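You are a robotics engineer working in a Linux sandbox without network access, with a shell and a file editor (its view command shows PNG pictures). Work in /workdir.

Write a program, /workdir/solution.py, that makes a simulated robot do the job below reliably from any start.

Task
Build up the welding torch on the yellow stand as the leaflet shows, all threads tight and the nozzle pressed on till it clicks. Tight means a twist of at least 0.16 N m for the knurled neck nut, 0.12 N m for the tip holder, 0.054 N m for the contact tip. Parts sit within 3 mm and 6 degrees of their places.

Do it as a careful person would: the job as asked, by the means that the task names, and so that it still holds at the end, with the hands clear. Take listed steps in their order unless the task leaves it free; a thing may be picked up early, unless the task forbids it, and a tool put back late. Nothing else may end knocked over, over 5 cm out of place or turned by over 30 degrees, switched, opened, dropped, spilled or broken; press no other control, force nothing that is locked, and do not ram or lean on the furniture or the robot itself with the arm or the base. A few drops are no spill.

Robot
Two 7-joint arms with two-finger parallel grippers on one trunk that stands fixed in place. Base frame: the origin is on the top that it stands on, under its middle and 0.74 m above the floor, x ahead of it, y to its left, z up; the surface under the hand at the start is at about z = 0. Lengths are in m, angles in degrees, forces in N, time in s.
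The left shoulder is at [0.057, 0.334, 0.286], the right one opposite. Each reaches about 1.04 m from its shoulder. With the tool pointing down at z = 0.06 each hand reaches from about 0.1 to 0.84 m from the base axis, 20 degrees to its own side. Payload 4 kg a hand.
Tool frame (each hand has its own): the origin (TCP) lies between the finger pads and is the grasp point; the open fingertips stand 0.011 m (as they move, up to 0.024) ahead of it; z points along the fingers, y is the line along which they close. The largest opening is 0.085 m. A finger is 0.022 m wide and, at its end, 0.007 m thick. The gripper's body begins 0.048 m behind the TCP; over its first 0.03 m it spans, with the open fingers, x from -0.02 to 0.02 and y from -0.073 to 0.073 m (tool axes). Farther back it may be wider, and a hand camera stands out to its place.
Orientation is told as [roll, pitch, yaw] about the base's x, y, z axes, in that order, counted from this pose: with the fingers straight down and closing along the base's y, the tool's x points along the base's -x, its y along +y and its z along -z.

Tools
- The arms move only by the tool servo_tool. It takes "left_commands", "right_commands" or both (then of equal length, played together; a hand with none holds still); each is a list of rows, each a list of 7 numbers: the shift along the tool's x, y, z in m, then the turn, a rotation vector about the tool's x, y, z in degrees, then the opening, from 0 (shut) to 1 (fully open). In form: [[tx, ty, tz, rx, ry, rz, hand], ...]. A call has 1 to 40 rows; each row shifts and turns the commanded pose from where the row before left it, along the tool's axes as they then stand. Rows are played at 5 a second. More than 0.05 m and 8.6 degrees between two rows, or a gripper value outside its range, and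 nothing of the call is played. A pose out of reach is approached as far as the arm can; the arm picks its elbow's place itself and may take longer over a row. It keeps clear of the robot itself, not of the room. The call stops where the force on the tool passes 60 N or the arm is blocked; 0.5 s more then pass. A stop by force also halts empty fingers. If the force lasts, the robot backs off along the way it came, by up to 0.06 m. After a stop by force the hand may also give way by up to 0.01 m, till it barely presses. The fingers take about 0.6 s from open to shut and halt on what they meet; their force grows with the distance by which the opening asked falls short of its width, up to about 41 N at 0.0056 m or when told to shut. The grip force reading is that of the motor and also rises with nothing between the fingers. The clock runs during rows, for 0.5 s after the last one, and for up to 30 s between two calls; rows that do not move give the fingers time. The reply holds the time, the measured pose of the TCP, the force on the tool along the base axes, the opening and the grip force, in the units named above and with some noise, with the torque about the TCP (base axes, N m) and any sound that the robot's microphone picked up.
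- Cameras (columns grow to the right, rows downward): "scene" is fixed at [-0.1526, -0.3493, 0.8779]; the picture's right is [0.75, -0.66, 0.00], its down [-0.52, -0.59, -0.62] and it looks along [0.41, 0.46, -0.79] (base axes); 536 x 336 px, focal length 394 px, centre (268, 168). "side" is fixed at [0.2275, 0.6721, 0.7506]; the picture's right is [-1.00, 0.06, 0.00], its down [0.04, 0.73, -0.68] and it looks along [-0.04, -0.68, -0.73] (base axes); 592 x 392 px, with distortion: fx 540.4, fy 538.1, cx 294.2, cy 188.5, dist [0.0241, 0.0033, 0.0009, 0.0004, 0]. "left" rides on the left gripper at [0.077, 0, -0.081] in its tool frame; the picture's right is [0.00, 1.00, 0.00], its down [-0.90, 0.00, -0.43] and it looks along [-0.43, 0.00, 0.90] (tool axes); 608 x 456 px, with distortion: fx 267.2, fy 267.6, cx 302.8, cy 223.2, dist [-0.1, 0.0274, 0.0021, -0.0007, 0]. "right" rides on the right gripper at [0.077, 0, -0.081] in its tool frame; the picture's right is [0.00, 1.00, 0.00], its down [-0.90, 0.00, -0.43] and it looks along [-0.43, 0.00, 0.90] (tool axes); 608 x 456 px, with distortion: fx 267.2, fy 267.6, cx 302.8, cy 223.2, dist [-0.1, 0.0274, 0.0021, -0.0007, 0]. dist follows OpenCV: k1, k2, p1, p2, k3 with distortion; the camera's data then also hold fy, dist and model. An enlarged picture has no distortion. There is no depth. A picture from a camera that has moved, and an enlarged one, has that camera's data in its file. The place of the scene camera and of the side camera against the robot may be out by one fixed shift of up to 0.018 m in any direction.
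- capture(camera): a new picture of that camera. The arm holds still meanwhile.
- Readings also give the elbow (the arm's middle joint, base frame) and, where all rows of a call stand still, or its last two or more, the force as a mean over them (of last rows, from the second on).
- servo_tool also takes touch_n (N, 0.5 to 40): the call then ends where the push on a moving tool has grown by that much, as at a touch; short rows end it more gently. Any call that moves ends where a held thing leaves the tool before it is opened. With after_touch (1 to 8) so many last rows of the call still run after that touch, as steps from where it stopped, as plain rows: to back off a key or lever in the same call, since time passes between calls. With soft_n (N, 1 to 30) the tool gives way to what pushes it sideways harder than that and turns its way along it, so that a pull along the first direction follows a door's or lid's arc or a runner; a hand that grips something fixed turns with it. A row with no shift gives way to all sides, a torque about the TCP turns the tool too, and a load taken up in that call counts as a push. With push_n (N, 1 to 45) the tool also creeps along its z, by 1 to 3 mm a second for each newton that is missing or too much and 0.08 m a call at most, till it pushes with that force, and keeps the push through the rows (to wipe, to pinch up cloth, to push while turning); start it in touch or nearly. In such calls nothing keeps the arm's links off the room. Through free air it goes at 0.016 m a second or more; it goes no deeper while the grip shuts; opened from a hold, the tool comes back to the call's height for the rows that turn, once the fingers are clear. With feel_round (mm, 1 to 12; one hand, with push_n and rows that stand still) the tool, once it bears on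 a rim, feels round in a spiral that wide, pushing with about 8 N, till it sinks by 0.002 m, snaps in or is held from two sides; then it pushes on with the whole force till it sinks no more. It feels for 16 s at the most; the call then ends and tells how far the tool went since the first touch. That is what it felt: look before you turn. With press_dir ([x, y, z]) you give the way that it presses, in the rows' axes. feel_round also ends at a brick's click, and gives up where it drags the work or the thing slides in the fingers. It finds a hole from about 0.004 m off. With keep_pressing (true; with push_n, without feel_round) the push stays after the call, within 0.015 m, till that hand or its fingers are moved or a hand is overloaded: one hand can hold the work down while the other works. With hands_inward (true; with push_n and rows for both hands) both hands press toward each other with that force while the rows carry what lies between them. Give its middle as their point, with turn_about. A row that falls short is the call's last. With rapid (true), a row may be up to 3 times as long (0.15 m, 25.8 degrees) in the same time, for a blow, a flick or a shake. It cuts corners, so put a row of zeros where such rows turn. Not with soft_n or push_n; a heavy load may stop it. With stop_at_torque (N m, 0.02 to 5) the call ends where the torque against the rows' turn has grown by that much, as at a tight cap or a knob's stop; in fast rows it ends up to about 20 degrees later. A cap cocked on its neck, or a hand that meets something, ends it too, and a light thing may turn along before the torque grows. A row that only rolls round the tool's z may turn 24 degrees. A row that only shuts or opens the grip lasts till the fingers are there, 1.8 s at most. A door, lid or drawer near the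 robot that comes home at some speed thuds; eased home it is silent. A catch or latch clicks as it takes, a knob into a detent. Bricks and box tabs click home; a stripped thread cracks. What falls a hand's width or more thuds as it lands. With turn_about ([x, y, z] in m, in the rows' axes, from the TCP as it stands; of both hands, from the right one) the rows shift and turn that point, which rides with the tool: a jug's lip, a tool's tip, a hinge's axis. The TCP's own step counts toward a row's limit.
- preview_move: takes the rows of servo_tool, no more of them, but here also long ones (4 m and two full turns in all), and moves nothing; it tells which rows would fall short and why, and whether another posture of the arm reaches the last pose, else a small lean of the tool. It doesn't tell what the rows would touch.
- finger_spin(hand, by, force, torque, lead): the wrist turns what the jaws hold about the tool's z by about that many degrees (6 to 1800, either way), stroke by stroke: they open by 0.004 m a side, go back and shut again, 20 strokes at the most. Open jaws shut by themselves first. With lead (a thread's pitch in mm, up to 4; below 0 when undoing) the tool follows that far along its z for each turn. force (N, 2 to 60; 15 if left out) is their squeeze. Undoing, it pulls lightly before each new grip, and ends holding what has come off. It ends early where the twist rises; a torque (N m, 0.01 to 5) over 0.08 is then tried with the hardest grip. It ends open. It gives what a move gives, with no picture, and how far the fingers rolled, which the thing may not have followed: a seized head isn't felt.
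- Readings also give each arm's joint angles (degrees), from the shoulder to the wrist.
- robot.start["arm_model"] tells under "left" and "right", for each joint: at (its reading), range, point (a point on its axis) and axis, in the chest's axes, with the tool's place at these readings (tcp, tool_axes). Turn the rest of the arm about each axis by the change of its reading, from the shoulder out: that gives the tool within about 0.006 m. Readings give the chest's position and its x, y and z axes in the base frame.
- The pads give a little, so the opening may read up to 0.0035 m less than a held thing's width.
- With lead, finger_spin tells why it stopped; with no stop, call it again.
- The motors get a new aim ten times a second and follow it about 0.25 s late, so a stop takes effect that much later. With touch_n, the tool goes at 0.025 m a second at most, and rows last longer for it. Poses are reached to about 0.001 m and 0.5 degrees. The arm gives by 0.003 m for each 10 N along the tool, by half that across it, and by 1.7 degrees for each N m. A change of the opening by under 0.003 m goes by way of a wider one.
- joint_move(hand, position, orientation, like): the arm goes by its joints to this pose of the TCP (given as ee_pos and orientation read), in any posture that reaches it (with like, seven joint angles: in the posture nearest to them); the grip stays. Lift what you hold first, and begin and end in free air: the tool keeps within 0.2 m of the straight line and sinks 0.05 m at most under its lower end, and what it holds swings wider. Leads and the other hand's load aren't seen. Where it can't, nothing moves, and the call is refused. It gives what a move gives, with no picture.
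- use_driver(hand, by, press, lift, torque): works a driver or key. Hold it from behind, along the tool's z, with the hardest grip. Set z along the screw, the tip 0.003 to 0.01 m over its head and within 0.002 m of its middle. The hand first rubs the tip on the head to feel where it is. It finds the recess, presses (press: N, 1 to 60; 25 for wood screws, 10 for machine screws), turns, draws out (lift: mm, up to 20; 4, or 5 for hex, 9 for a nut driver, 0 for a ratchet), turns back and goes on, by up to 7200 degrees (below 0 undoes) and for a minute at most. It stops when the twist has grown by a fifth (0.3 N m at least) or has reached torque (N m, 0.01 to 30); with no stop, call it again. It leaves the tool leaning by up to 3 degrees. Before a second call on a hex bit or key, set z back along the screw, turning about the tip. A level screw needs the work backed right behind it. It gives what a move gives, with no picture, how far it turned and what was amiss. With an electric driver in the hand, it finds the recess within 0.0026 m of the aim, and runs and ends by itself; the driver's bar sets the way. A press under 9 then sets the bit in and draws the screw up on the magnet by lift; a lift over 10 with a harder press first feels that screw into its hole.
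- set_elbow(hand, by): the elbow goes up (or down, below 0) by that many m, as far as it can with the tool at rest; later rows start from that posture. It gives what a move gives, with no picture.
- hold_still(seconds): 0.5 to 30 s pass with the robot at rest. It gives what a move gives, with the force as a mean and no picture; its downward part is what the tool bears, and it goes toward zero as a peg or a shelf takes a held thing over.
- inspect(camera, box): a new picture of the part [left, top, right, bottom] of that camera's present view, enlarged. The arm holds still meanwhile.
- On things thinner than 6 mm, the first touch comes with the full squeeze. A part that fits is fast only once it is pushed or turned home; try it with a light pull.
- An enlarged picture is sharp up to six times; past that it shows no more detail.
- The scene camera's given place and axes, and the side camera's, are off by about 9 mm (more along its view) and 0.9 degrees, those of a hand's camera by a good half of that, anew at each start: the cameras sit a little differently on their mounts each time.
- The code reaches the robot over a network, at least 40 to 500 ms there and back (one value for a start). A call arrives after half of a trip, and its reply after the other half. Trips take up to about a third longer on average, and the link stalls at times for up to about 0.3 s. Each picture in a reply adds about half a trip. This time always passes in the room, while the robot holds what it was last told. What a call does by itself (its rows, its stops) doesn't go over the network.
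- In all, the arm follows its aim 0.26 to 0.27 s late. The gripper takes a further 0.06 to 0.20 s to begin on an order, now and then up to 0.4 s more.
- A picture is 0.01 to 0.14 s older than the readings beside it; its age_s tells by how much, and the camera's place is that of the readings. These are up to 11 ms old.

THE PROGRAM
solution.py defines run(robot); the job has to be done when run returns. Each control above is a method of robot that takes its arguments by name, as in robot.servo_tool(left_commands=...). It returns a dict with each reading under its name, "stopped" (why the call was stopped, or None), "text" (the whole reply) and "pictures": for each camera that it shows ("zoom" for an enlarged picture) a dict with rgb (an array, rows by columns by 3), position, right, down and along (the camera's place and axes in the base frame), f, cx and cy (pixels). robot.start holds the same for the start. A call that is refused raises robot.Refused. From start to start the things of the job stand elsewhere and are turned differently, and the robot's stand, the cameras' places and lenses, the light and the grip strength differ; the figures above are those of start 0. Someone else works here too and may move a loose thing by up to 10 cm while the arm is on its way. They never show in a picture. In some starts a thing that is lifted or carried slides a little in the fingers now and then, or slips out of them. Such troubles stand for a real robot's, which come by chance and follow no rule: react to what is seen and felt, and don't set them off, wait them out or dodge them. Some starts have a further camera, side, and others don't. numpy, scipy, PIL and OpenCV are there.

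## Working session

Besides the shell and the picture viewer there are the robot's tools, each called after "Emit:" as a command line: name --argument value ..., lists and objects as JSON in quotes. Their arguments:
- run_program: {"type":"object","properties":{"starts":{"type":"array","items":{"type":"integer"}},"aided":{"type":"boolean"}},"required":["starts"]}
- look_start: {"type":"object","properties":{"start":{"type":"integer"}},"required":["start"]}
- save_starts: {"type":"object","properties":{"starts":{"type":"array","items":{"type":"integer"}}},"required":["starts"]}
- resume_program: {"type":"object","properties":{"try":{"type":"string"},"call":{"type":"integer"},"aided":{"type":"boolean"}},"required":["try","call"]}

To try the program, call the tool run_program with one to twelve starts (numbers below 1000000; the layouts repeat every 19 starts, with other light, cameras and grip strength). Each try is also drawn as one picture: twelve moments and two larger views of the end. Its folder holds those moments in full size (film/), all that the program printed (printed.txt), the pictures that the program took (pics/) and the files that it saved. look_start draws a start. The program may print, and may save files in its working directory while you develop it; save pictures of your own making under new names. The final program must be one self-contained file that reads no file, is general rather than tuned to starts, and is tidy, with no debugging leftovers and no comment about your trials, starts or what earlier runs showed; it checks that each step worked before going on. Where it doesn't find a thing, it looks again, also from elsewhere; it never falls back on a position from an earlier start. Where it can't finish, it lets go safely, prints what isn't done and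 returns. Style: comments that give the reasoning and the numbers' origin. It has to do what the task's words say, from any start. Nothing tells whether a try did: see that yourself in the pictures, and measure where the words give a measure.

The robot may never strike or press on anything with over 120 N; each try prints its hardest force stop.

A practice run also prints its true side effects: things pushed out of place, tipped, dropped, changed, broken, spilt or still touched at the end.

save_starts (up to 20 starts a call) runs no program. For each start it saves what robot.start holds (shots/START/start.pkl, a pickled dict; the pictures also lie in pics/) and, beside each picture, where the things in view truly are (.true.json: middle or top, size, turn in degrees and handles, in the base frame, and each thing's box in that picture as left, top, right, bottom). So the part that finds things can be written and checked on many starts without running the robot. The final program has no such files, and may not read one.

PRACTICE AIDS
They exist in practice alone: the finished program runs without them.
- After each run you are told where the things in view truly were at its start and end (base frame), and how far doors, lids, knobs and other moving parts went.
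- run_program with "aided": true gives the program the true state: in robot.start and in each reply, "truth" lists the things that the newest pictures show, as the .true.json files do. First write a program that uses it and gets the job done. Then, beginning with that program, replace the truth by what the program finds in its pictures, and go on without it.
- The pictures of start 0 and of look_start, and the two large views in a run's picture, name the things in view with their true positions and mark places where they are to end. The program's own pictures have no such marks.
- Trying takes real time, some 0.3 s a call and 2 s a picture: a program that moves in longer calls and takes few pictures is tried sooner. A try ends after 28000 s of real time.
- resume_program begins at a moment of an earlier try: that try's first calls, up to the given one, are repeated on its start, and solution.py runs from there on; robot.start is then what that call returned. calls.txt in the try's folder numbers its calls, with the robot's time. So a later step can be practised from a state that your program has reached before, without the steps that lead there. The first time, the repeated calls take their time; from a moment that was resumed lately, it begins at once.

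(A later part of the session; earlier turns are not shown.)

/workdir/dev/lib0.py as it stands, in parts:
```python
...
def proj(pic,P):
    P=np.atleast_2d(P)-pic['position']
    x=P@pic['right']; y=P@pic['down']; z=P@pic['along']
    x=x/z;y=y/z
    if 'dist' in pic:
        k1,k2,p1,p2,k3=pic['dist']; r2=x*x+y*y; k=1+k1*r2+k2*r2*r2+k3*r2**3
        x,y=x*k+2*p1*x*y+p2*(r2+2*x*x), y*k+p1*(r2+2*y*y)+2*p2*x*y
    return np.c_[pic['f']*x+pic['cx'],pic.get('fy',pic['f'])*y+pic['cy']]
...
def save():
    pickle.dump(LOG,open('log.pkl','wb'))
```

Emit:
run_program --starts '[2]' --aided true

```text
start 2: the program ran to its end; ended at 124 s after 77 calls; force stops 0; side effects: none; picture: runs/004_start2/film.png
truly, at the start (base frame, m): torch neck middle [0.689, -0.104, 0.065], turned 7.0 degrees; insulator middle [0.282, -0.137, 0.007], turned -116.0 degrees; gas diffuser middle [0.224, -0.041, 0.007], turned 152.0 degrees; knurled neck nut middle [0.202, -0.266, 0.01], turned -85.0 degrees; tip holder middle [0.612, 0.046, 0.014], turned 160.0 degrees; contact tip middle [0.445, -0.145, 0.026], turned -161.0 degrees; gas nozzle middle [0.287, -0.074, 0.034], turned -143.0 degrees; leaflet middle [0.506, 0.246, 0.133], turned -11.0 degrees; nylon block middle [0.659, -0.108, 0.012], turned 7.0 degrees
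truly, at the end (base frame, m): torch neck middle [0.689, -0.104, 0.065], turned 7.0 degrees; insulator middle [0.282, -0.137, 0.007], turned -116.0 degrees; gas diffuser middle [0.224, -0.041, 0.007], turned 152.0 degrees; knurled neck nut middle [0.202, -0.266, 0.01], turned -85.0 degrees; tip holder middle [0.612, 0.046, 0.014], turned 160.0 degrees; contact tip middle [0.445, -0.145, 0.026], turned -161.0 degrees; gas nozzle middle [0.287, -0.074, 0.034], turned -143.0 degrees; nylon block middle [0.659, -0.108, 0.012], turned 7.0 degrees; leaflet middle [0.506, 0.246, 0.133], turned -11.0 degrees
, 93.2, 1.7, 60.6, -17.8] F [-0.2 -0.6 -0.5] w 0.0852 t 42.4 None ["right joints allow a turn about the tool's z of: [220.0, -250.0]"]
right go [ 0.5 -0.2  0.2] err mm [-0.5 -0.5  1.2] [0.4, 0.0, 180.0] q [13.9, 26.1, -3.8, 93.1, 2.3, 60.9, -18.4] F [ 0.7 -0.1  1.1] w 0.0852 t 43.5 None ["right joints allow a turn about the tool's z of: [220.0, -250.0]"]
right go [ 0.5 -0.2  0.2] err mm [ 0.4 -0.1 -0.4] [0.1, 0.3, 180.0] q [13.8, 26.1, -3.8, 93.4, 2.1, 60.3, -18.3] F [ 0.4 -0.3  0.4] w 0.0852 t 44.5 None ["right joints allow a turn about the tool's z of: [220.0, -250.0]"]
right go [0.25 0.   0.15] err mm [-1.1  1.1  1. ] [-0.2, 0.0, -90.1] q [37.6, 24.8, -30.1, 111.3, 16.1, 48.2, 13.6] F [ 0.5  0.1 -0.2] w 0.0852 t 48.0 None ["right joints allow a turn about the tool's z of: [250.0, -220.0]"]
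right go [ 0.6  -0.25  0.1 ] err mm [ 0.8 -0.6 -1.7] [0.3, -0.5, 90.0] q [19.6, 44.7, 20.7, 82.1, -18.0, 56.7, -84.4] F [-0.6 -0.3 -0.7] w 0.0852 t 53.5 None ["right joints allow a turn about the tool's z of: [120.0, -310.0]"]
right go [ 0.4  -0.25  0.2 ] err mm [ 0.  -0.3 -0.6] [0.3, 0.6, -179.8] q [13.4, 12.9, 0.0, 113.6, 0.5, 53.0, -13.4] F [-0.3 -0.6 -0.1] w 0.0852 t 56.8 None ["right joints allow a turn about the tool's z of: [170.0, -270.0]"]
right jm [ 0.4472 -0.105   0.1494] err [-0.4 -0.3 -0.1] [ 0.1  0.1 -0. ] like [ 30.  29.   0. 100.  -0.  51. -30.] q [29.8, 28.7, -0.3, 100.0, 0.0, 51.4, -30.0] t 58.8 None []
right jm [ 0.438  -0.1142  0.1494] err [-0.3  0.3 -0.2] [ 0.1 -0.1  0.2] like [  30.   27.    0.  102.   -0.   50. -120.] q [29.1, 27.3, -0.7, 102.4, 0.4, 50.1, -119.8] t 66.5 None []
right jm [ 0.438  -0.0958  0.1494] err [ 0.2 -0.1 -0.2] [-0.1  0.  -0.2] like [ 32.  28.   0. 100.   0.  51.  58.] q [31.7, 28.4, 0.0, 100.5, 0.1, 51.1, 58.1] t 78.6 None []
right jm [ 0.4072 -0.105   0.1945] err [0.1 0.4 0.3] [ 0.   0.  -0.2] like [ 33.  21.   0. 102.  -0.  56. 147.] q [29.5, 21.4, -4.4, 102.3, 1.9, 56.4, 145.1] t 86.2 None []
right jm [ 0.4145 -0.0815  0.194 ] err [-0.  -0.4  0.5] [0.  0.1 0.1] like [  52.   25.    0.  102.   29.   59. -114.] q [53.9, 25.3, 2.3, 102.1, 28.0, 59.0, -112.6] t 102.3 None []
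right jm [ 0.5118 -0.105   0.2847] err [-0.1  0.3 -0.1] [-0.1  0.1 -0.2] like [ 26.  28.   0.  74.  -0.  78. -26.] q [26.1, 28.0, -0.3, 73.6, 0.1, 78.6, -26.6] t 109.7 None []
right jm [ 0.438  -0.2131  0.1507] err [-0.3  0.2  0.2] [ 0.   0.1 -0.1] like [ -9.  28.   0. 116. -45.  53. -47.] q [-8.4, 27.8, 1.2, 116.0, -45.9, 53.1, -46.8] t 115.2 None []
```

```bash
cd /workdir; cat runs/004*/printed.txt | sed 's/\["right joints allow.*//' | cut -c1-400; ls runs/004*
```

```text
left jm [0.35 0.3  0.4 ] err [ 0.   0.3 -0.2] [ 0.   0.  -0.1] like [ 6. -3.  0. 92.  0. 91. -6.] q [1.6, -3.0, -3.8, 92.4, -0.1, 90.6, -5.2] t 8.3 None []
right jm [ 0.35 -0.3   0.4 ] err [-0.3  0.6  0. ] [-0.2 -0.1 -0.1] like [ 6. -3.  0. 92. -0. 91. -6.] q [2.4, -3.1, -3.3, 92.4, 0.0, 90.6, -5.8] t 16.7 None []
taken dict_keys(['stopped', 'text', 'taken', 'truth', 'pictures'])
zero [ 0.3497 -0.2994  0.4   ] [0.2, 0.1, 180.0] q7 -5.7 F [-0.2 -0.4  0.7] T [-0.04, 0.03, 0.01] w 0.0852 gf 0.0 t 18.3 None 
zero [ 0.3497 -0.2994  0.4   ] [0.2, 0.1, 180.0] q7 -5.7 F [-0.3 -0.2 -0.5] T [0.0, 0.01, 0.03] w 0.0852 gf 0.0 t 19.3 None 
zero [ 0.3497 -0.2994  0.4   ] [0.2, 0.1, 180.0] q7 -5.7 F [ 0.5  0.3 -0.1] T [0.02, 0.0, -0.01] w 0.0852 gf 0.1 t 20.4 None 
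x+.3 [ 0.3505 -0.3001  0.3999] [0.2, 0.1, 180.0] q7 -5.6 F [0.9 1.2 1.2] T [-0.01, 0.01, 0.01] w 0.0852 gf 0.0 t 21.5 None 
x+.3 [ 0.3505 -0.3     0.3998] [0.2, 0.1, 180.0] q7 -5.6 F [-0.1 -0.4 -0.8] T [-0.01, 0.01, 0.01] w 0.0852 gf 0.1 t 22.6 None 
x+.3 [ 0.3505 -0.3     0.3999] [0.2, 0.1, 180.0] q7 -5.6 F [ 0.4 -0.4 -0.8] T [-0.01, -0.01, 0.01] w 0.0852 gf 0.0 t 23.6 None 
x+.3 [ 0.3512 -0.2993  0.3999] [0.2, 0.1, 180.0] q7 -5.7 F [-1.2  0.5  0.9] T [0.02, 0.03, -0.02] w 0.0852 gf 0.0 t 24.7 None 
x+.3 [ 0.3511 -0.2993  0.3998] [0.2, 0.1, 180.0] q7 -5.7 F [-0.6 -0.2  0.3] T [0.0, 0.0, 0.02] w 0.0852 gf 0.1 t 25.8 None 
x+.3 [ 0.3519 -0.3003  0.3998] [0.2, 0.1, 180.0] q7 -5.5 F [-0.6 -0.1  0.6] T [-0.01, -0.01, 0.0] w 0.0852 gf 0.0 t 26.9 None 
x-.3 [ 0.3512 -0.2993  0.3997] [0.2, 0.1, 180.0] q7 -5.7 F [-0.2  0.2 -1.2] T [-0.01, 0.01, -0.02] w 0.0852 gf 0.0 t 28.0 None 
x-.3 [ 0.3512 -0.2993  0.3998] [0.2, 0.1, 180.0] q7 -5.7 F [ 0.5  0.4 -0.4] T [-0.01, -0.01, -0.02] w 0.0852 gf 0.0 t 29.1 None 
x-.3 [ 0.3504 -0.3003  0.3996] [0.2, 0.1, 180.0] q7 -5.6 F [0.7 0.2 0.2] T [0.02, 0.02, 0.0] w 0.0852 gf 0.0 t 30.1 None 
x-.3 [ 0.3505 -0.3002  0.3996] [0.2, 0.1, 180.0] q7 -5.6 F [-1.   0.7 -0.8] T [0.02, 0.0, -0.01] w 0.0852 gf 0.1 t 31.2 None 
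x-.3 [ 0.3505 -0.3002  0.3996] [0.2, 0.1, 180.0] q7 -5.6 F [-0.3  0.   0.7] T [0.0, 0.01, -0.01] w 0.0852 gf 0.0 t 32.3 None 
x-.3 [ 0.3499 -0.2994  0.3996] [0.2, 0.1, 180.0] q7 -5.8 F [-0.8  0.6  0.3] T [0.02, 0.01, 0.01] w 0.0852 gf 0.2 t 33.3 None 
hold [ 0.3499 -0.2995  0.3997] [0.2, 0.1, 180.0] q7 -5.7 F [ 0.   0.  -0.9] T [-0.02, -0.02, 0.01] w 0.0852 gf 0.1 t 35.2 None []
hold [ 0.3499 -0.2995  0.3997] [0.2, 0.1, 180.0] q7 -5.7 F [-0.1  0.7  0.3] T [-0.01, -0.02, 0.0] w 0.0852 gf 0.0 t 37.0 None []
hold [ 0.3499 -0.2995  0.3997] [0.2, 0.1, 180.0] q7 -5.7 F [-0.4  0.2 -1. ] T [0.0, 0.02, 0.02] w 0.0852 gf 0.0 t 38.9 None []
right go [ 0.5 -0.2  0.2] err mm [-0.4  1.   0.5] [-0.2, -0.1, -179.9] q [13.5, 26.2, -4.0, 93.1, 1.7, 60.8, -17.9] F [ 0.1 -0.2 -0.4] w 0.0852 t 41.3 None 
right go [ 0.5 -0.2  0.2] err mm [ 0.2 -0.2 -0.2] [-0.3, 0.0, -180.0] q [13.4, 26.2, -4.0, 93.2, 1.7, 60.6, -17.8] F [-0.2 -0.6 -0.5] w 0.0852 t 42.4 None 
right go [ 0.5 -0.2  0.2] err mm [-0.5 -0.5  1.2] [0.4, 0.0, 180.0] q [13.9, 26.1, -3.8, 93.1, 2.3, 60.9, -18.4] F [ 0.7 -0.1  1.1] w 0.0852 t 43.5 None 
right go [ 0.5 -0.2  0.2] err mm [ 0.4 -0.1 -0.4] [0.1, 0.3, 180.0] q [13.8, 26.1, -3.8, 93.4, 2.1, 60.3, -18.3] F [ 0.4 -0.3  0.4] w 0.0852 t 44.5 None 
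right go [0.25 0.   0.15] err mm [-1.1  1.1  1. ] [-0.2, 0.0, -90.1] q [37.6, 24.8, -30.1, 111.3, 16.1, 48.2, 13.6] F [ 0.5  0.1 -0.2] w 0.0852 t 48.0 None 
right go [ 0.6  -0.25  0.1 ] err mm [ 0.8 -0.6 -1.7] [0.3, -0.5, 90.0] q [19.6, 44.7, 20.7, 82.1, -18.0, 56.7, -84.4] F [-0.6 -0.3 -0.7] w 0.0852 t 53.5 None 
right go [ 0.4  -0.25  0.2 ] err mm [ 0.  -0.3 -0.6] [0.3, 0.6, -179.8] q [13.4, 12.9, 0.0, 113.6, 0.5, 53.0, -13.4] F [-0.3 -0.6 -0.1] w 0.0852 t 56.8 None 
right jm [ 0.4472 -0.105   0.1494] err [-0.4 -0.3 -0.1] [ 0.1  0.1 -0. ] like [ 30.  29.   0. 100.  -0.  51. -30.] q [29.8, 28.7, -0.3, 100.0, 0.0, 51.4, -30.0] t 58.8 None []
right jm [ 0.438  -0.1142  0.1494] err [-0.3  0.3 -0.2] [ 0.1 -0.1  0.2] like [  30.   27.    0.  102.   -0.   50. -120.] q [29.1, 27.3, -0.7, 102.4, 0.4, 50.1, -119.8] t 66.5 None []
right jm [ 0.438  -0.0958  0.1494] err [ 0.2 -0.1 -0.2] [-0.1  0.  -0.2] like [ 32.  28.   0. 100.   0.  51.  58.] q [31.7, 28.4, 0.0, 100.5, 0.1, 51.1, 58.1] t 78.6 None []
right jm [ 0.4072 -0.105   0.1945] err [0.1 0.4 0.3] [ 0.   0.  -0.2] like [ 33.  21.   0. 102.  -0.  56. 147.] q [29.5, 21.4, -4.4, 102.3, 1.9, 56.4, 145.1] t 86.2 None []
right jm [ 0.4145 -0.0815  0.194 ] err [-0.  -0.4  0.5] [0.  0.1 0.1] like [  52.   25.    0.  102.   29.   59. -114.] q [53.9, 25.3, 2.3, 102.1, 28.0, 59.0, -112.6] t 102.3 None []
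right jm [ 0.5118 -0.105   0.2847] err [-0.1  0.3 -0.1] [-0.1  0.1 -0.2] like [ 26.  28.   0.  74.  -0.  78. -26.] q [26.1, 28.0, -0.3, 73.6, 0.1, 78.6, -26.6] t 109.7 None []
right jm [ 0.438  -0.2131  0.1507] err [-0.3  0.2  0.2] [ 0.   0.1 -0.1] like [ -9.  28.   0. 116. -45.  53. -47.] q [-8.4, 27.8, 1.2, 116.0, -45.9, 53.1, -46.8] t 115.2 None []
calls.txt
film
film.png
log.pkl
pics
printed.txt
solution.py
```

```bash
cd /workdir; cat > dev/u.py <<'E'
import pickle,numpy as np,cv2,json,glob
from PIL import Image
np.set_printoptions(precision=4,suppress=True,linewidth=170)
def mont(ims,n,out='/workdir/dev/m.png',W=1800,labels=None):
    w=max(i.shape[1] for i in ims);h=max(i.shape[0] for i in ims)
    M=np.zeros((h*((len(ims)+n-1)//n),w*n,3),np.uint8)
    for k,i in enumerate(ims):
        i=np.ascontiguousarray(i).copy()
        if i.ndim==2: i=np.dstack([i]*3)
        if labels: cv2.putText(i,str(labels[k]),(3,int(14*max(1,w*n/W))),0,0.5*max(1,w*n/W),(255,255,0),1,cv2.LINE_AA)
        M[k//n*h:k//n*h+i.shape[0],k%n*w:k%n*w+i.shape[1]]=i
    if M.shape[1]>W: M=cv2.resize(M,None,fx=W/M.shape[1],fy=W/M.shape[1],interpolation=cv2.INTER_AREA)
    Image.fromarray(M).save(out)
def loadpic(f):
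    d=json.load(open(f[:-4]+'.json')); d={k:(np.array(v) if isinstance(v,list) else v) for k,v in d.items()}
    d['rgb']=np.array(Image.open(f).convert('RGB')); return d
E
cd dev; python3 -c "
from u import *
L=pickle.load(open('../runs/004_start2/log.pkl','rb'))
mont([l['zoom']['rgb'] for l in L[:14]],4,W=1600)
mont([l['zoom']['rgb'][:,130:460] for l in L[14:]],5,'m2.png')
"
```

```text
(no output)
```

View /workdir/dev/m.png

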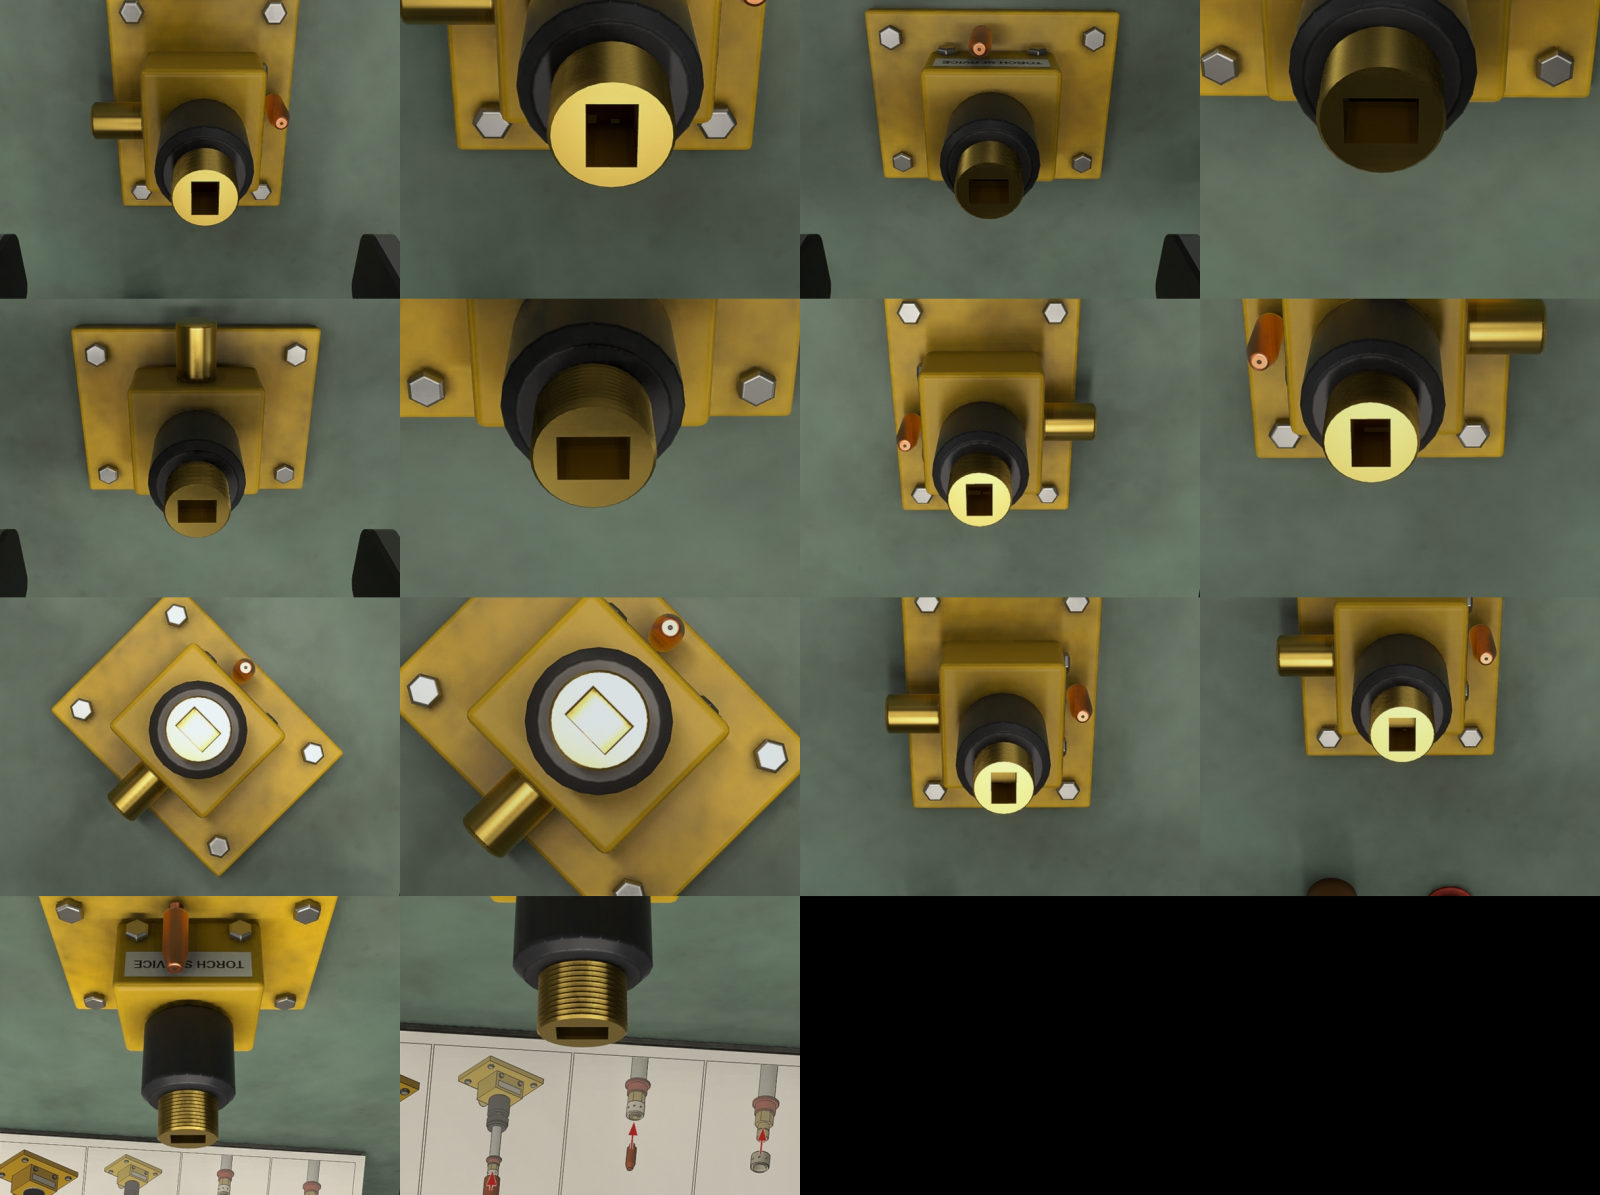

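View /workdir/dev/m2.png

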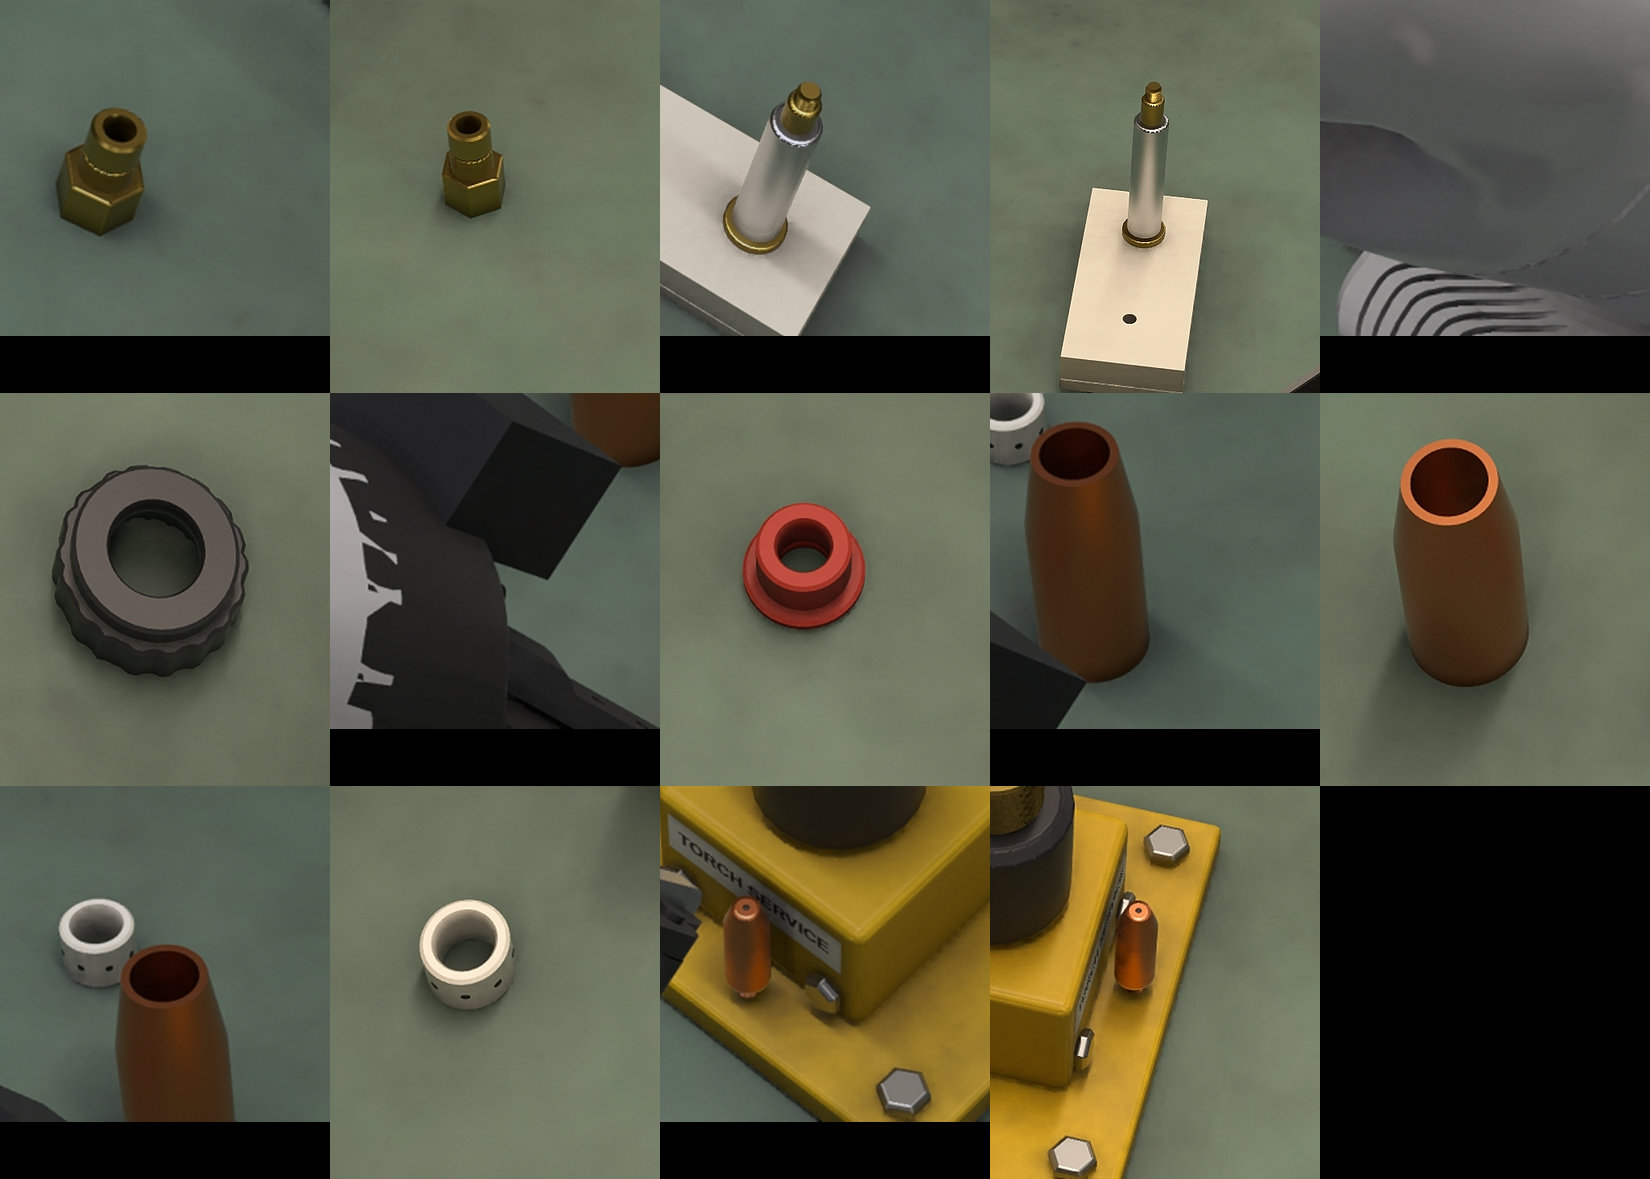

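```bash
cd /workdir/dev; mkdir -p src; cat > src/10_geom.py <<'E'


# ---------------------------------------------------------------- geometry

MM = 0.001
UP = np.array([0.0, 0.0, 1.0])
FINGERS_DOWN = np.diag([-1.0, 1.0, -1.0])   # tool axes at orientation [0, 0, 0]


def unit(v):
    return v / np.maximum(norm(v, axis=-1, keepdims=True), 1e-12)


def turn(axis, degrees):
    """Rotation matrix about "x", "y", "z" or a vector."""
    if isinstance(axis, str):
        axis = np.eye(3)["xyz".index(axis)]
    return rotation(unit(axis) * np.radians(degrees))


def rotation(rotvec):
    return cv2.Rodrigues(np.asarray(rotvec, float))[0]


def rotvec(matrix):
    return Rotation.from_matrix(matrix).as_rotvec()


def angle(a, b):
    return np.degrees(np.arccos(np.clip(unit(a) @ unit(b), -1, 1)))


def swing(a, b):
    """The least rotation that takes direction a to direction b."""
    return turn(np.cross(a, b), angle(a, b))


def heading(v):
    return np.degrees(np.arctan2(v[1], v[0]))


def wrap(degrees, period=360):
    return (degrees + period / 2) % period - period / 2


class Pose:
    """A place p and axes R; called on points, it takes them to the outer frame."""

    def __init__(self, p=(0, 0, 0), R=np.eye(3)):
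        self.p, self.R = np.array(p, float), np.array(R, float)

    def __call__(self, points):
        return np.asarray(points) @ self.R.T + self.p

    def __matmul__(self, other):
        return Pose(self(other.p), self.R @ other.R)

    @property
    def axis(self):
        return self.R[:, 2]

    def inv(self):
        return Pose(-self.p @ self.R, self.R.T)

    def moved(self, shift):
        return Pose(self.p + shift, self.R)

    def nudged(self, step):
        """Shifted by step[:3] (mm) and turned by step[3:] (degrees), in its own axes."""
        return self @ Pose(step[:3] * MM, rotation(np.radians(step[3:])))


def ring(radius, z, sides=36):
    a = np.arange(sides) * 2 * np.pi / sides
    return np.c_[radius * np.cos(a), radius * np.sin(a), np.full(sides, z)]


def lathe(*profile, sides=36):
    """Corners of a turned body, from (radius, height) pairs."""
    return np.vstack([ring(r, z, sides) for r, z in profile])


def oblong(half_x, half_y, z):
    return np.array([[half_x, half_y, z], [-half_x, half_y, z],
                     [-half_x, -half_y, z], [half_x, -half_y, z]], float)


def slab(half_x, half_y, bottom, top):
    return np.vstack([oblong(half_x, half_y, bottom), oblong(half_x, half_y, top)])


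class Shape:
    """A union of convex bodies (corners in mm), and the rims of holes in their flat ends.

    One description serves for outlines, for edge fitting and for clearances.
    """

    def __init__(self, bodies, rims=(), spacing=1.0):
        self.bodies = [np.asarray(b, float) * MM for b in bodies]
        self.corners = np.vstack(self.bodies)
        self.height = self.corners[:, 2].max()
        self.radius = norm(self.corners[:, :2], axis=1).max()
        self.middle = UP * self.height / 2
        self.planes, edges = [], []
        for body in self.bodies:
            hull = ConvexHull(body)
            self.planes.append(np.unique(hull.equations.round(7), axis=0))
            normals = hull.equations[:, :3]
            for face, neighbours in enumerate(hull.neighbors):
                for corner, other in enumerate(neighbours):
                    if other > face and normals[face] @ normals[other] < 0.9999:
                        a, b = body[np.delete(hull.simplices[face], corner)]
                        edges.append((a, b, normals[face], normals[other]))
        for rim in rims:
            rim = rim * MM
            face = UP if rim[0, 2] > 0 else -UP
            edges += [(a, b, face, face) for a, b in zip(rim, np.roll(rim, 1, axis=0))]
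        samples = []
        for a, b, first, second in edges:
            n = max(1, round(norm(b - a) / (spacing * MM)))
            samples += [(a + (b - a) * (i + 0.5) / n, unit(b - a), first, second)
                        for i in range(n)]
        self.points, self.tangents, self.first, self.second = np.transpose(samples, (1, 0, 2))
        bend = np.sum(self.first * self.second, axis=1)
        self.sharp = (bend < np.cos(np.radians(30))) | (bend > 0.9999)   # creases and rims

    def hides(self, points, eye):
        """Which of the points the shape hides from the eye (all in its own frame)."""
        hidden = np.zeros(len(points), bool)
        rays = eye - points
        for planes in self.planes:
            # 0.05 mm of slack keeps a body from hiding its own surface.
            height = points @ planes[:, :3].T + planes[:, 3] + 0.05 * MM
            rate = rays @ planes[:, :3].T + 1e-15
            cut = -height / rate
            enter = np.where(rate < 0, cut, 0).max(axis=1)
            leave = np.where(rate > 0, cut, 1).min(axis=1)
            hidden |= np.maximum(enter, 0) < np.minimum(leave, 1)
        return hidden

    def edges(self, eye):
        """Points and tangents of the outline and the creases that show from the eye."""
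        rays = eye - self.points
        first = np.sum(rays * self.first, axis=1) > 0
        second = np.sum(rays * self.second, axis=1) > 0
        chosen = np.flatnonzero((first != second) | (self.sharp & first))
        chosen = chosen[~self.hides(self.points[chosen], eye)]
        return self.points[chosen], self.tangents[chosen]

    def distance(self, points):
        """Distance of points from the shape; never too large, and negative inside."""
        return np.min([(points @ p[:, :3].T + p[:, 3]).max(axis=-1) for p in self.planes], axis=0)
E
cat > src/00_head.py <<'E'
import itertools

import cv2
import numpy as np
from numpy.linalg import norm
from scipy.optimize import least_squares
from scipy.spatial import ConvexHull
from scipy.spatial.transform import Rotation
E
cat > src/30_view.py <<'E'


# ---------------------------------------------------------------- pictures

class View:
    """A picture and its camera; mount is the camera's true pose in its told axes."""

    def __init__(self, picture, mount=Pose()):
        self.rgb = picture["rgb"]
        self.size = np.array(self.rgb.shape[1::-1])
        axes = np.column_stack([picture["right"], picture["down"], picture["along"]])
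        self.told = Pose(picture["position"], Rotation.from_matrix(axes).as_matrix())
        self.pose = self.told @ mount
        self.focal = np.array([picture["f"], picture.get("fy", picture["f"])], float)
        self.centre = np.array([picture["cx"], picture["cy"]], float) - PIXOFF
        self.dist = np.array(picture.get("dist", np.zeros(5)), float)
        self.colour = colours(self.rgb)

    def pixels(self, points, pose=None):
        """Where points of the base frame show; those out of the lens's field land far off."""
        local = (pose or self.pose).inv()(points)
        xy = local[..., :2] / np.maximum(local[..., 2:], 1e-3)
        if self.dist.any():
            k1, k2, p1, p2, k3 = self.dist
            x, y = np.moveaxis(np.clip(xy, -2, 2), -1, 0)
            r2 = np.minimum(x * x + y * y, 3)
            skew = np.stack([2 * p1 * x * y + p2 * (r2 + 2 * x * x),
                             2 * p2 * x * y + p1 * (r2 + 2 * y * y)], axis=-1)
            xy = xy * (1 + k1 * r2 + k2 * r2 ** 2 + k3 * r2 ** 3)[..., None] + skew
        return xy * self.focal + self.centre

    def on_level(self, pixels, z):
        """Where the rays of these pixels meet the level z."""
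        xy = (np.reshape(pixels, (-1, 1, 2)) - self.centre) / self.focal
        xy = cv2.undistortPoints(xy, np.eye(3), self.dist)[:, 0]
        rays = np.c_[xy, np.ones(len(xy))] @ self.pose.R.T
        return self.pose.p + rays * (z - self.pose.p[2]) / np.minimum(rays[:, 2:], -1e-3)

    def inside(self, pixels, border=2):
        return np.all((pixels >= border) & (pixels < self.size - 1 - border), axis=-1)

    def scale(self, point):
        """Pixels to the mm at this point."""
        return self.focal[0] * MM / max((point - self.pose.p) @ self.pose.axis, 0.01)

    def sample(self, image, pixels):
        u, v = np.moveaxis(np.float32(pixels), -1, 0)
        return cv2.remap(image, u, v, cv2.INTER_LINEAR, borderMode=cv2.BORDER_REPLICATE)

    def outline(self, shape, pose):
        """The mask of the pixels that the shape covers."""
        mask = np.zeros(self.rgb.shape[:2], np.uint8)
        for body in shape.bodies:
            corners = np.clip(self.pixels(pose(body)), -5000, 5000)
            hull = cv2.convexHull(np.int32(np.round(corners * 8)))
            cv2.fillConvexPoly(mask, hull, 1, shift=3)
        return mask > 0
PIXOFF=0.0

def colours(rgb):
    """Log brightness, log red over green and log blue over green.

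    Shade changes the first alone; exposure and colour cast add a constant to each.
    """
    log = np.log(cv2.GaussianBlur(np.float32(rgb), (0, 0), 0.8) + 8)   # 8: above the grain
    red, green, blue = cv2.split(log)
    return cv2.merge([(red + green) / 2, red - green, blue - green])


class Edges:
    """The edges that a shape should show in a view, and the search for them in the picture."""

    def __init__(self, view, shape, pose, screens=()):
        points, tangents = shape.edges(pose.inv()(view.pose.p))
        keep = view.inside(view.pixels(pose(points)), 4)
        for other, place in screens:
            back = place.inv()
            keep &= ~other.hides(back(pose(points)), back(view.pose.p))
        self.view, self.points = view, points[keep]
        self.share = keep.mean()
        self.at = view.pixels(pose(self.points))
        along = unit(view.pixels(pose(self.points + tangents[keep] * 1e-4)) - self.at)
        self.normals = along[:, ::-1] * [1, -1]

    def strength(self, at):
        """Change of colour per pixel across each edge at these places (points, n, 2)."""
        step = self.normals[:, None]
        view = self.view
        return norm(view.sample(view.colour, at + step) - view.sample(view.colour, at - step),
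                    axis=-1) / 2

    def best_shift(self, reach):
        """The shift within reach (pixels) that lays the most of the edges on true ones."""
        best = np.zeros(2)
        for span, step in ((reach, max(1.5, reach / 30)), (2, 0.5)):
            grid = np.arange(-span, span + step / 2, step)
            shifts = best + np.array(list(itertools.product(grid, grid)))
            score = np.tanh(self.strength(self.at[:, None] + shifts) / CLEAR_EDGE).mean(axis=0)
            best = shifts[score.argmax()]
        return best

    def match(self, reach, shift=0):
        """For each point the likeliest true edge within reach across it, and a weight."""
        offsets = np.arange(-reach - 0.5, reach + 0.75, 0.5)
        start = self.at + shift
        s = self.strength(start[:, None] + offsets[:, None] * self.normals[:, None])
        before, here, after = s[:, :-2], s[:, 1:-1], s[:, 2:]
        offsets = offsets[1:-1]
        merit = np.tanh(here / CLEAR_EDGE) ** 2 * ((here >= before) & (here > after))
        i = np.arange(len(s)), (merit * np.exp(-(offsets / reach) ** 2)).argmax(axis=1)
        bulge = np.maximum(2 * here[i] - before[i] - after[i], 1e-6)
        found = offsets[i[1]] + np.clip(0.25 * (after[i] - before[i]) / bulge, -0.25, 0.25)
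        return start + found[:, None] * self.normals, merit[i]


CLEAR_EDGE = 0.05   # log units a pixel; the bench's mottling and the grain stay near 0.01
E
cat > mk.sh <<'E'
#!/bin/bash
cat /workdir/dev/src/*.py > /workdir/dev/sol.py
E
chmod +x mk.sh; ./mk.sh
cat >> u.py <<'E'
def overlay(view,edges,k=1,col=(0,255,255)):
    im=cv2.resize(view.rgb,None,fx=k,fy=k,interpolation=cv2.INTER_CUBIC) if k!=1 else view.rgb.copy()
    for e in (edges if isinstance(edges,list) else [edges]):
        for u,v in (e.at+0.5)*k-0.5:
            if 0<=u<im.shape[1]-1 and 0<=v<im.shape[0]-1: im[int(round(v)),int(round(u))]=col
    return im
E
cat > meas.py <<'E'
from u import *
from sol import *
import sol
def shape_fit(views,mk,par,free,pose,dofs,mount=None,reaches=(8,5,3,2,2),first=30,screens=()):
    """fit with free shape parameters (dev only); mount given -> fitted too"""
    par=dict(par); fm=mount is not None
    for it,reach in enumerate(reaches):
        S=mk(par); data=[]
        D=[]
        from scipy.spatial import cKDTree
        for k in free:
            p2=dict(par);p2[k]+=0.002; S2=mk(p2); D.append((cKDTree(np.c_[S2.points,np.abs(S2.tangents)*1e-3]),S2.points))
        for v in views:
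            if fm: v.pose=v.told@mount
            e=Edges(v,S,pose,screens); sh=e.best_shift(first) if it==0 and first else 0
            t,w=e.match(reach,sh)
            J=[]
            for tr,P in D:
                d=(P[cKDTree(P).query(e.points)[1]]-e.points)/0.002; d[norm(d,axis=1)>0.003]=0; J.append(d)
            data.append((v,e,t,w,np.array(J).reshape(len(free),len(t),3)))
        nd=len(dofs);nf=len(free)
        def res(x):
            s=np.zeros(6);s[dofs]=x[:nd];P=pose.nudged(s);out=[]
            for v,e,t,w,J in data:
                pts=e.points+np.tensordot(x[nd:nd+nf],J,1)
                out.append(w*np.sum((v.pixels(P(pts),v.told@mount.nudged(x[nd+nf:]) if fm else None)-t)*e.normals,1))
            return np.concatenate(out+[0.05*x])
        r=least_squares(res,np.zeros(nd+nf+6*fm),loss='cauchy',f_scale=max(0.5,reach/4))
        s=np.zeros(6);s[dofs]=r.x[:nd];pose=pose.nudged(s)
        for k,d in zip(free,r.x[nd:]): par[k]+=d
        if fm: mount=mount.nudged(r.x[nd+nf:])
    print('med res',np.median(np.abs(r.fun[r.fun!=0])),'pose',pose.p*1e3,np.degrees(rotvec(pose.R)),{k:round(float(v),2) for k,v in par.items()})
    if fm:
        print('mount',mount.p*1e3,np.degrees(rotvec(mount.R)))
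        for v in views: v.pose=v.told@mount
    return par,pose,mount
def mkstand(p):
    g=p.get
    B=[slab(g('px'),g('py'),g('z0'),g('pz')),slab(g('bx'),g('by'),g('pz'),g('bz')),lathe((g('cr'),g('bz')),(g('cr'),g('cz')),(g('cr2'),g('cz2'))),lathe((g('tr'),g('cz2')),(g('tr'),g('tz1')),(g('tr2'),g('tz'))),
       (lathe((g('qr'),g('by')),(g('qr'),g('ql')))[:,[0,2,1]]+[0,0,g('qz')])]
    B+=[lathe((g('hr'),g('pz')),(g('hr'),g('hz')),sides=6)[:,[1,0,2]]+c for c in oblong(g('hx'),g('hy'),0)]
    return Shape(B,[oblong(g('sx'),g('sy'),g('tz'))],1.53)
if __name__=='__main__':
    L=pickle.load(open('../runs/004_start2/log.pkl','rb'))
    V=[View(l['zoom']) for l in L[:14]]
    par=dict(z0=0,px=60,py=45,pz=10,bx=30,by=26,bz=44,cr=19,cz=78,cr2=16,cz2=81,tr=12,tz1=97,tr2=11.4,tz=98,qr=8,ql=55,qz=27,hr=5.8,hz=14,hx=48,hy=33,sx=7,sy=5)
    pose=Pose([0.438,-0.108,0])
    par,pose,m=shape_fit(V,mkstand,par,[],pose,[0,1,5],Pose(),(12,8),40)
    par,pose,m=shape_fit(V,mkstand,par,list(par),pose,[0,1,5],m,(15,10,8,5,3,2,2),0)
    S=mkstand(par)
    mont([overlay(V[i],Edges(V[i],S,pose)) for i in (0,2,5,8,12,13)],3,W=1900)
    pickle.dump((par,pose,m),open('stand2.pkl','wb'))
E
time python3 meas.py
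```

```text
med res 0.9878206723336349 pose [ 439.0842 -109.4391    0.    ] [ 0.      0.     -0.0578] {'z0': 0.0, 'px': 60.0, 'py': 45.0, 'pz': 10.0, 'bx': 30.0, 'by': 26.0, 'bz': 44.0, 'cr': 19.0, 'cz': 78.0, 'cr2': 16.0, 'cz2': 81.0, 'tr': 12.0, 'tz1': 97.0, 'tr2': 11.4, 'tz': 98.0, 'qr': 8.0, 'ql': 55.0, 'qz': 27.0, 'hr': 5.8, 'hz': 14.0, 'hx': 48.0, 'hy': 33.0, 'sx': 7.0, 'sy': 5.0}
mount [ 1.3213  0.2805 -3.6431] [-0.8318  0.5147 -0.0585]
med res 0.4055944107809163 pose [ 439.0386 -109.5296    0.    ] [ 0.      0.     -0.1273] {'z0': 3.51, 'px': 59.91, 'py': 44.85, 'pz': 8.85, 'bx': 29.53, 'by': 26.57, 'bz': 45.05, 'cr': 18.94, 'cz': 77.46, 'cr2': 15.53, 'cz2': 80.61, 'tr': 11.39, 'tz1': 96.98, 'tr2': 11.36, 'tz': 97.01, 'qr': 8.67, 'ql': 51.45, 'qz': 27.07, 'hr': 5.93, 'hz': 12.52, 'hx': 48.31, 'hy': 33.16, 'sx': 6.61, 'sy': 4.65}
mount [ 1.2534  0.1334 -1.6676] [-0.807   0.5213 -0.0053]
real	0m16.531s
user	0m21.100s
sys	0m0.486s
```

View /workdir/dev/m.png

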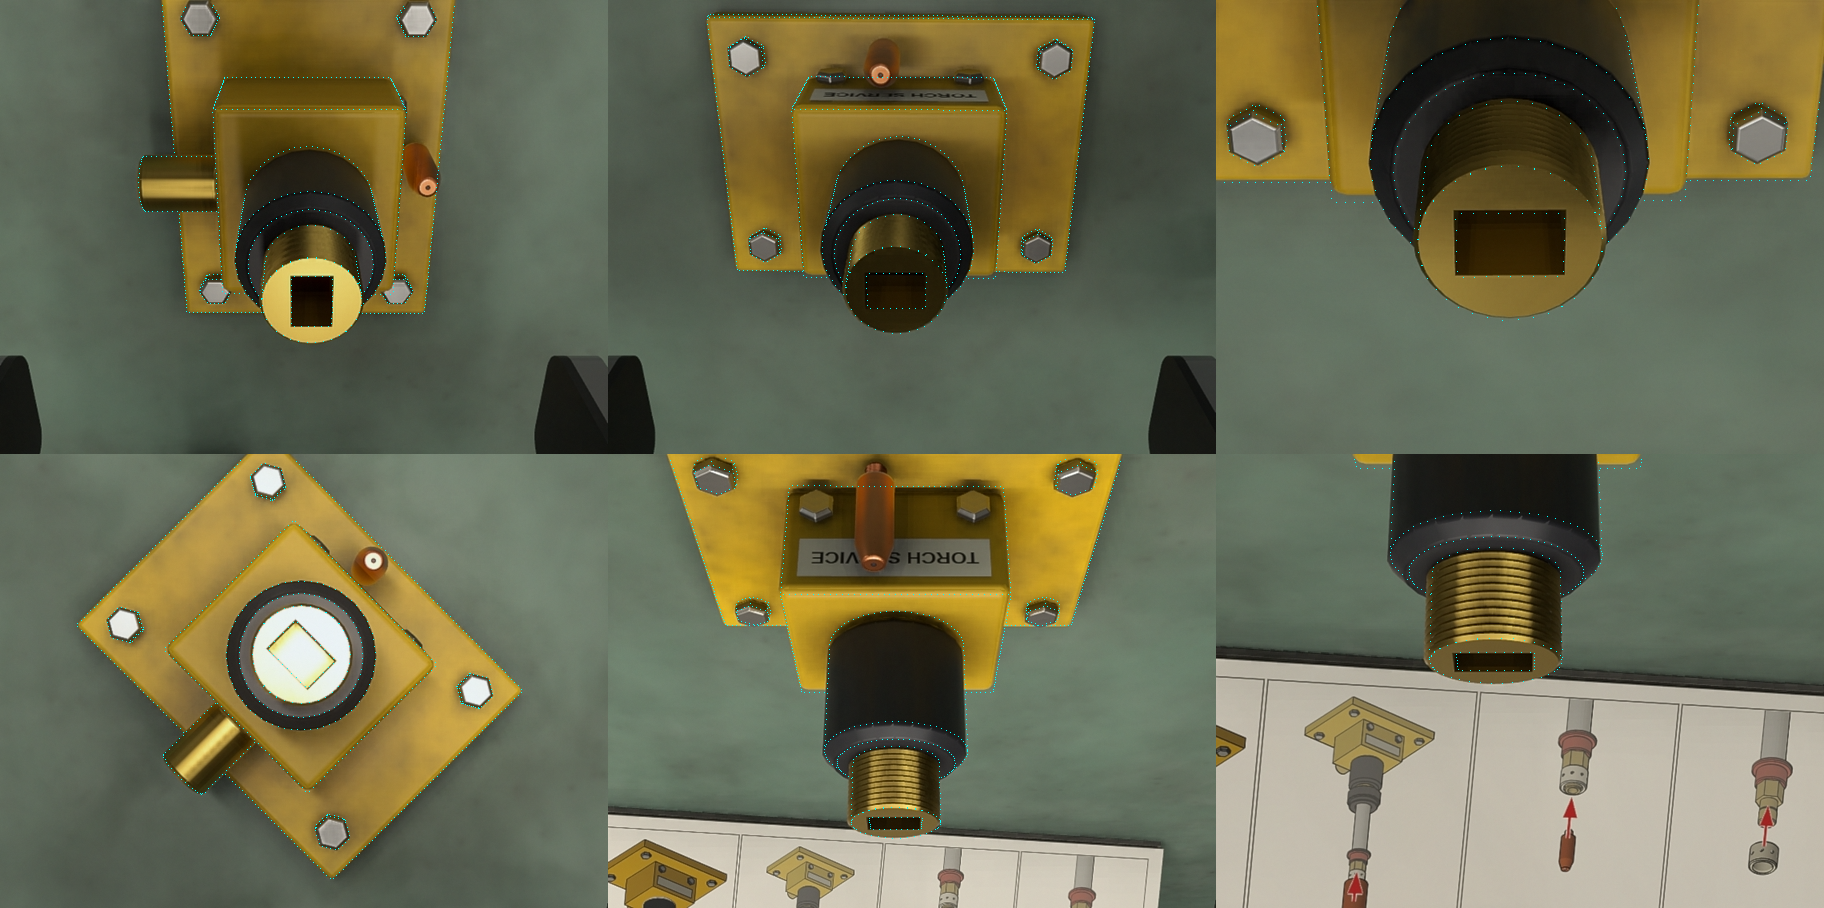

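```bash
cd /workdir/dev; cat > meas2.py <<'E'
from meas import *
def rslab(hx,hy,b,t,r):
    return np.vstack([oblong(hx,hy,b)]+[oblong(hx-r+r*np.cos(a),hy-r+r*np.cos(a),t-r+r*np.sin(a)) for a in np.radians([0,22.5,45,67.5,90])])
def mkstand(p):
    g=p.get
    B=[rslab(g('px'),g('py'),g('z0'),g('pz'),g('pr')),rslab(g('bx'),g('by'),5,g('bz'),g('br')),lathe((g('cr'),g('bz')),(g('cr'),g('cz')),(g('cr2'),g('cz2'))),lathe((g('tr'),g('cz2')),(g('tr'),g('tz')-0.7),(g('tr2'),g('tz'))),
       (lathe((g('qr'),g('by')),(g('qr'),g('ql')))[:,[0,2,1]]+[0,0,g('qz')])]
    B+=[lathe((g('hr'),g('pz')),(g('hr'),g('hz')),(g('hr')-.8,g('hz')+.7),sides=6)[:,[1,0,2]]+c for c in oblong(g('hx'),g('hy'),0)]
    return Shape(B,[oblong(g('sx'),g('sy'),g('tz'))],1.53)
if __name__=='__main__':
    L=pickle.load(open('../runs/004_start2/log.pkl','rb'))
    V=[View(l['zoom']) for l in L[:14]]
    _,pose,m=pickle.load(open('stand2.pkl','rb'))
    par=dict(z0=1,px=60,py=45,pz=10,pr=1.5,br=2.5,bx=30,by=26,bz=46,cr=19,cz=78,cr2=16,cz2=81,tr=11.7,tr2=11.3,tz=98,qr=8.5,ql=51.5,qz=28,hr=5.8,hz=13.5,hx=48,hy=33,sx=6.6,sy=4.6)
    par,pose,m=shape_fit(V,mkstand,par,[],pose,[0,1,5],m,(8,5,3),0)
    par,pose,m=shape_fit(V,mkstand,par,list(par),pose,[0,1,5],m,(8,6,5,3,2,2),0)
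    S=mkstand(par)
    for v in V: print(Edges(v,S,pose).best_shift(5),round(v.scale(pose.p+[0,0,.09]),1),end='; ')
    mont([overlay(V[i],Edges(V[i],S,pose)) for i in (2,5,12)],3,W=1900)
    pickle.dump((par,pose,m),open('stand2b.pkl','wb'))
E
time python3 meas2.py
```

```text
med res 0.7422298883854018 pose [ 439.0762 -109.4661    0.    ] [ 0.     0.    -0.072] {'z0': 1.0, 'px': 60.0, 'py': 45.0, 'pz': 10.0, 'pr': 1.5, 'br': 2.5, 'bx': 30.0, 'by': 26.0, 'bz': 46.0, 'cr': 19.0, 'cz': 78.0, 'cr2': 16.0, 'cz2': 81.0, 'tr': 11.7, 'tr2': 11.3, 'tz': 98.0, 'qr': 8.5, 'ql': 51.5, 'qz': 28.0, 'hr': 5.8, 'hz': 13.5, 'hx': 48.0, 'hy': 33.0, 'sx': 6.6, 'sy': 4.6}
mount [ 1.335   0.5754 -2.3937] [-0.7547  0.5086 -0.0771]
med res 0.40507093421446694 pose [ 439.0262 -109.4775    0.    ] [ 0.      0.     -0.1606] {'z0': 5.63, 'px': 59.86, 'py': 44.8, 'pz': 10.2, 'pr': 2.43, 'br': 7.44, 'bx': 29.95, 'by': 26.91, 'bz': 47.98, 'cr': 18.83, 'cz': 77.24, 'cr2': 15.43, 'cz2': 80.58, 'tr': 11.69, 'tr2': 11.28, 'tz': 96.78, 'qr': 8.62, 'ql': 51.1, 'qz': 27.24, 'hr': 5.89, 'hz': 12.85, 'hx': 47.9, 'hy': 32.92, 'sx': 6.55, 'sy': 4.6}
mount [ 1.3353  0.3592 -0.1426] [-0.7626  0.5016  0.0087]
[0.5 0.5] 4.3; [1. 0.] 8.0; [-0.5  0. ] 4.3; [-1.  0.] 8.1; [ 0. -1.] 4.2; [ 0. -2.] 7.9; [ 0.  -0.5] 4.1; [ 0.5 -0.5] 6.1; [ 0.5 -1. ] 4.2; [ 1.  -0.5] 6.3; [-0.5  0. ] 4.0; [0. 0.] 4.2; [-1.  0.] 3.9; [-2.5  0.5] 5.8; 
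real	0m17.498s
user	0m22.016s
sys	0m0.142s
```

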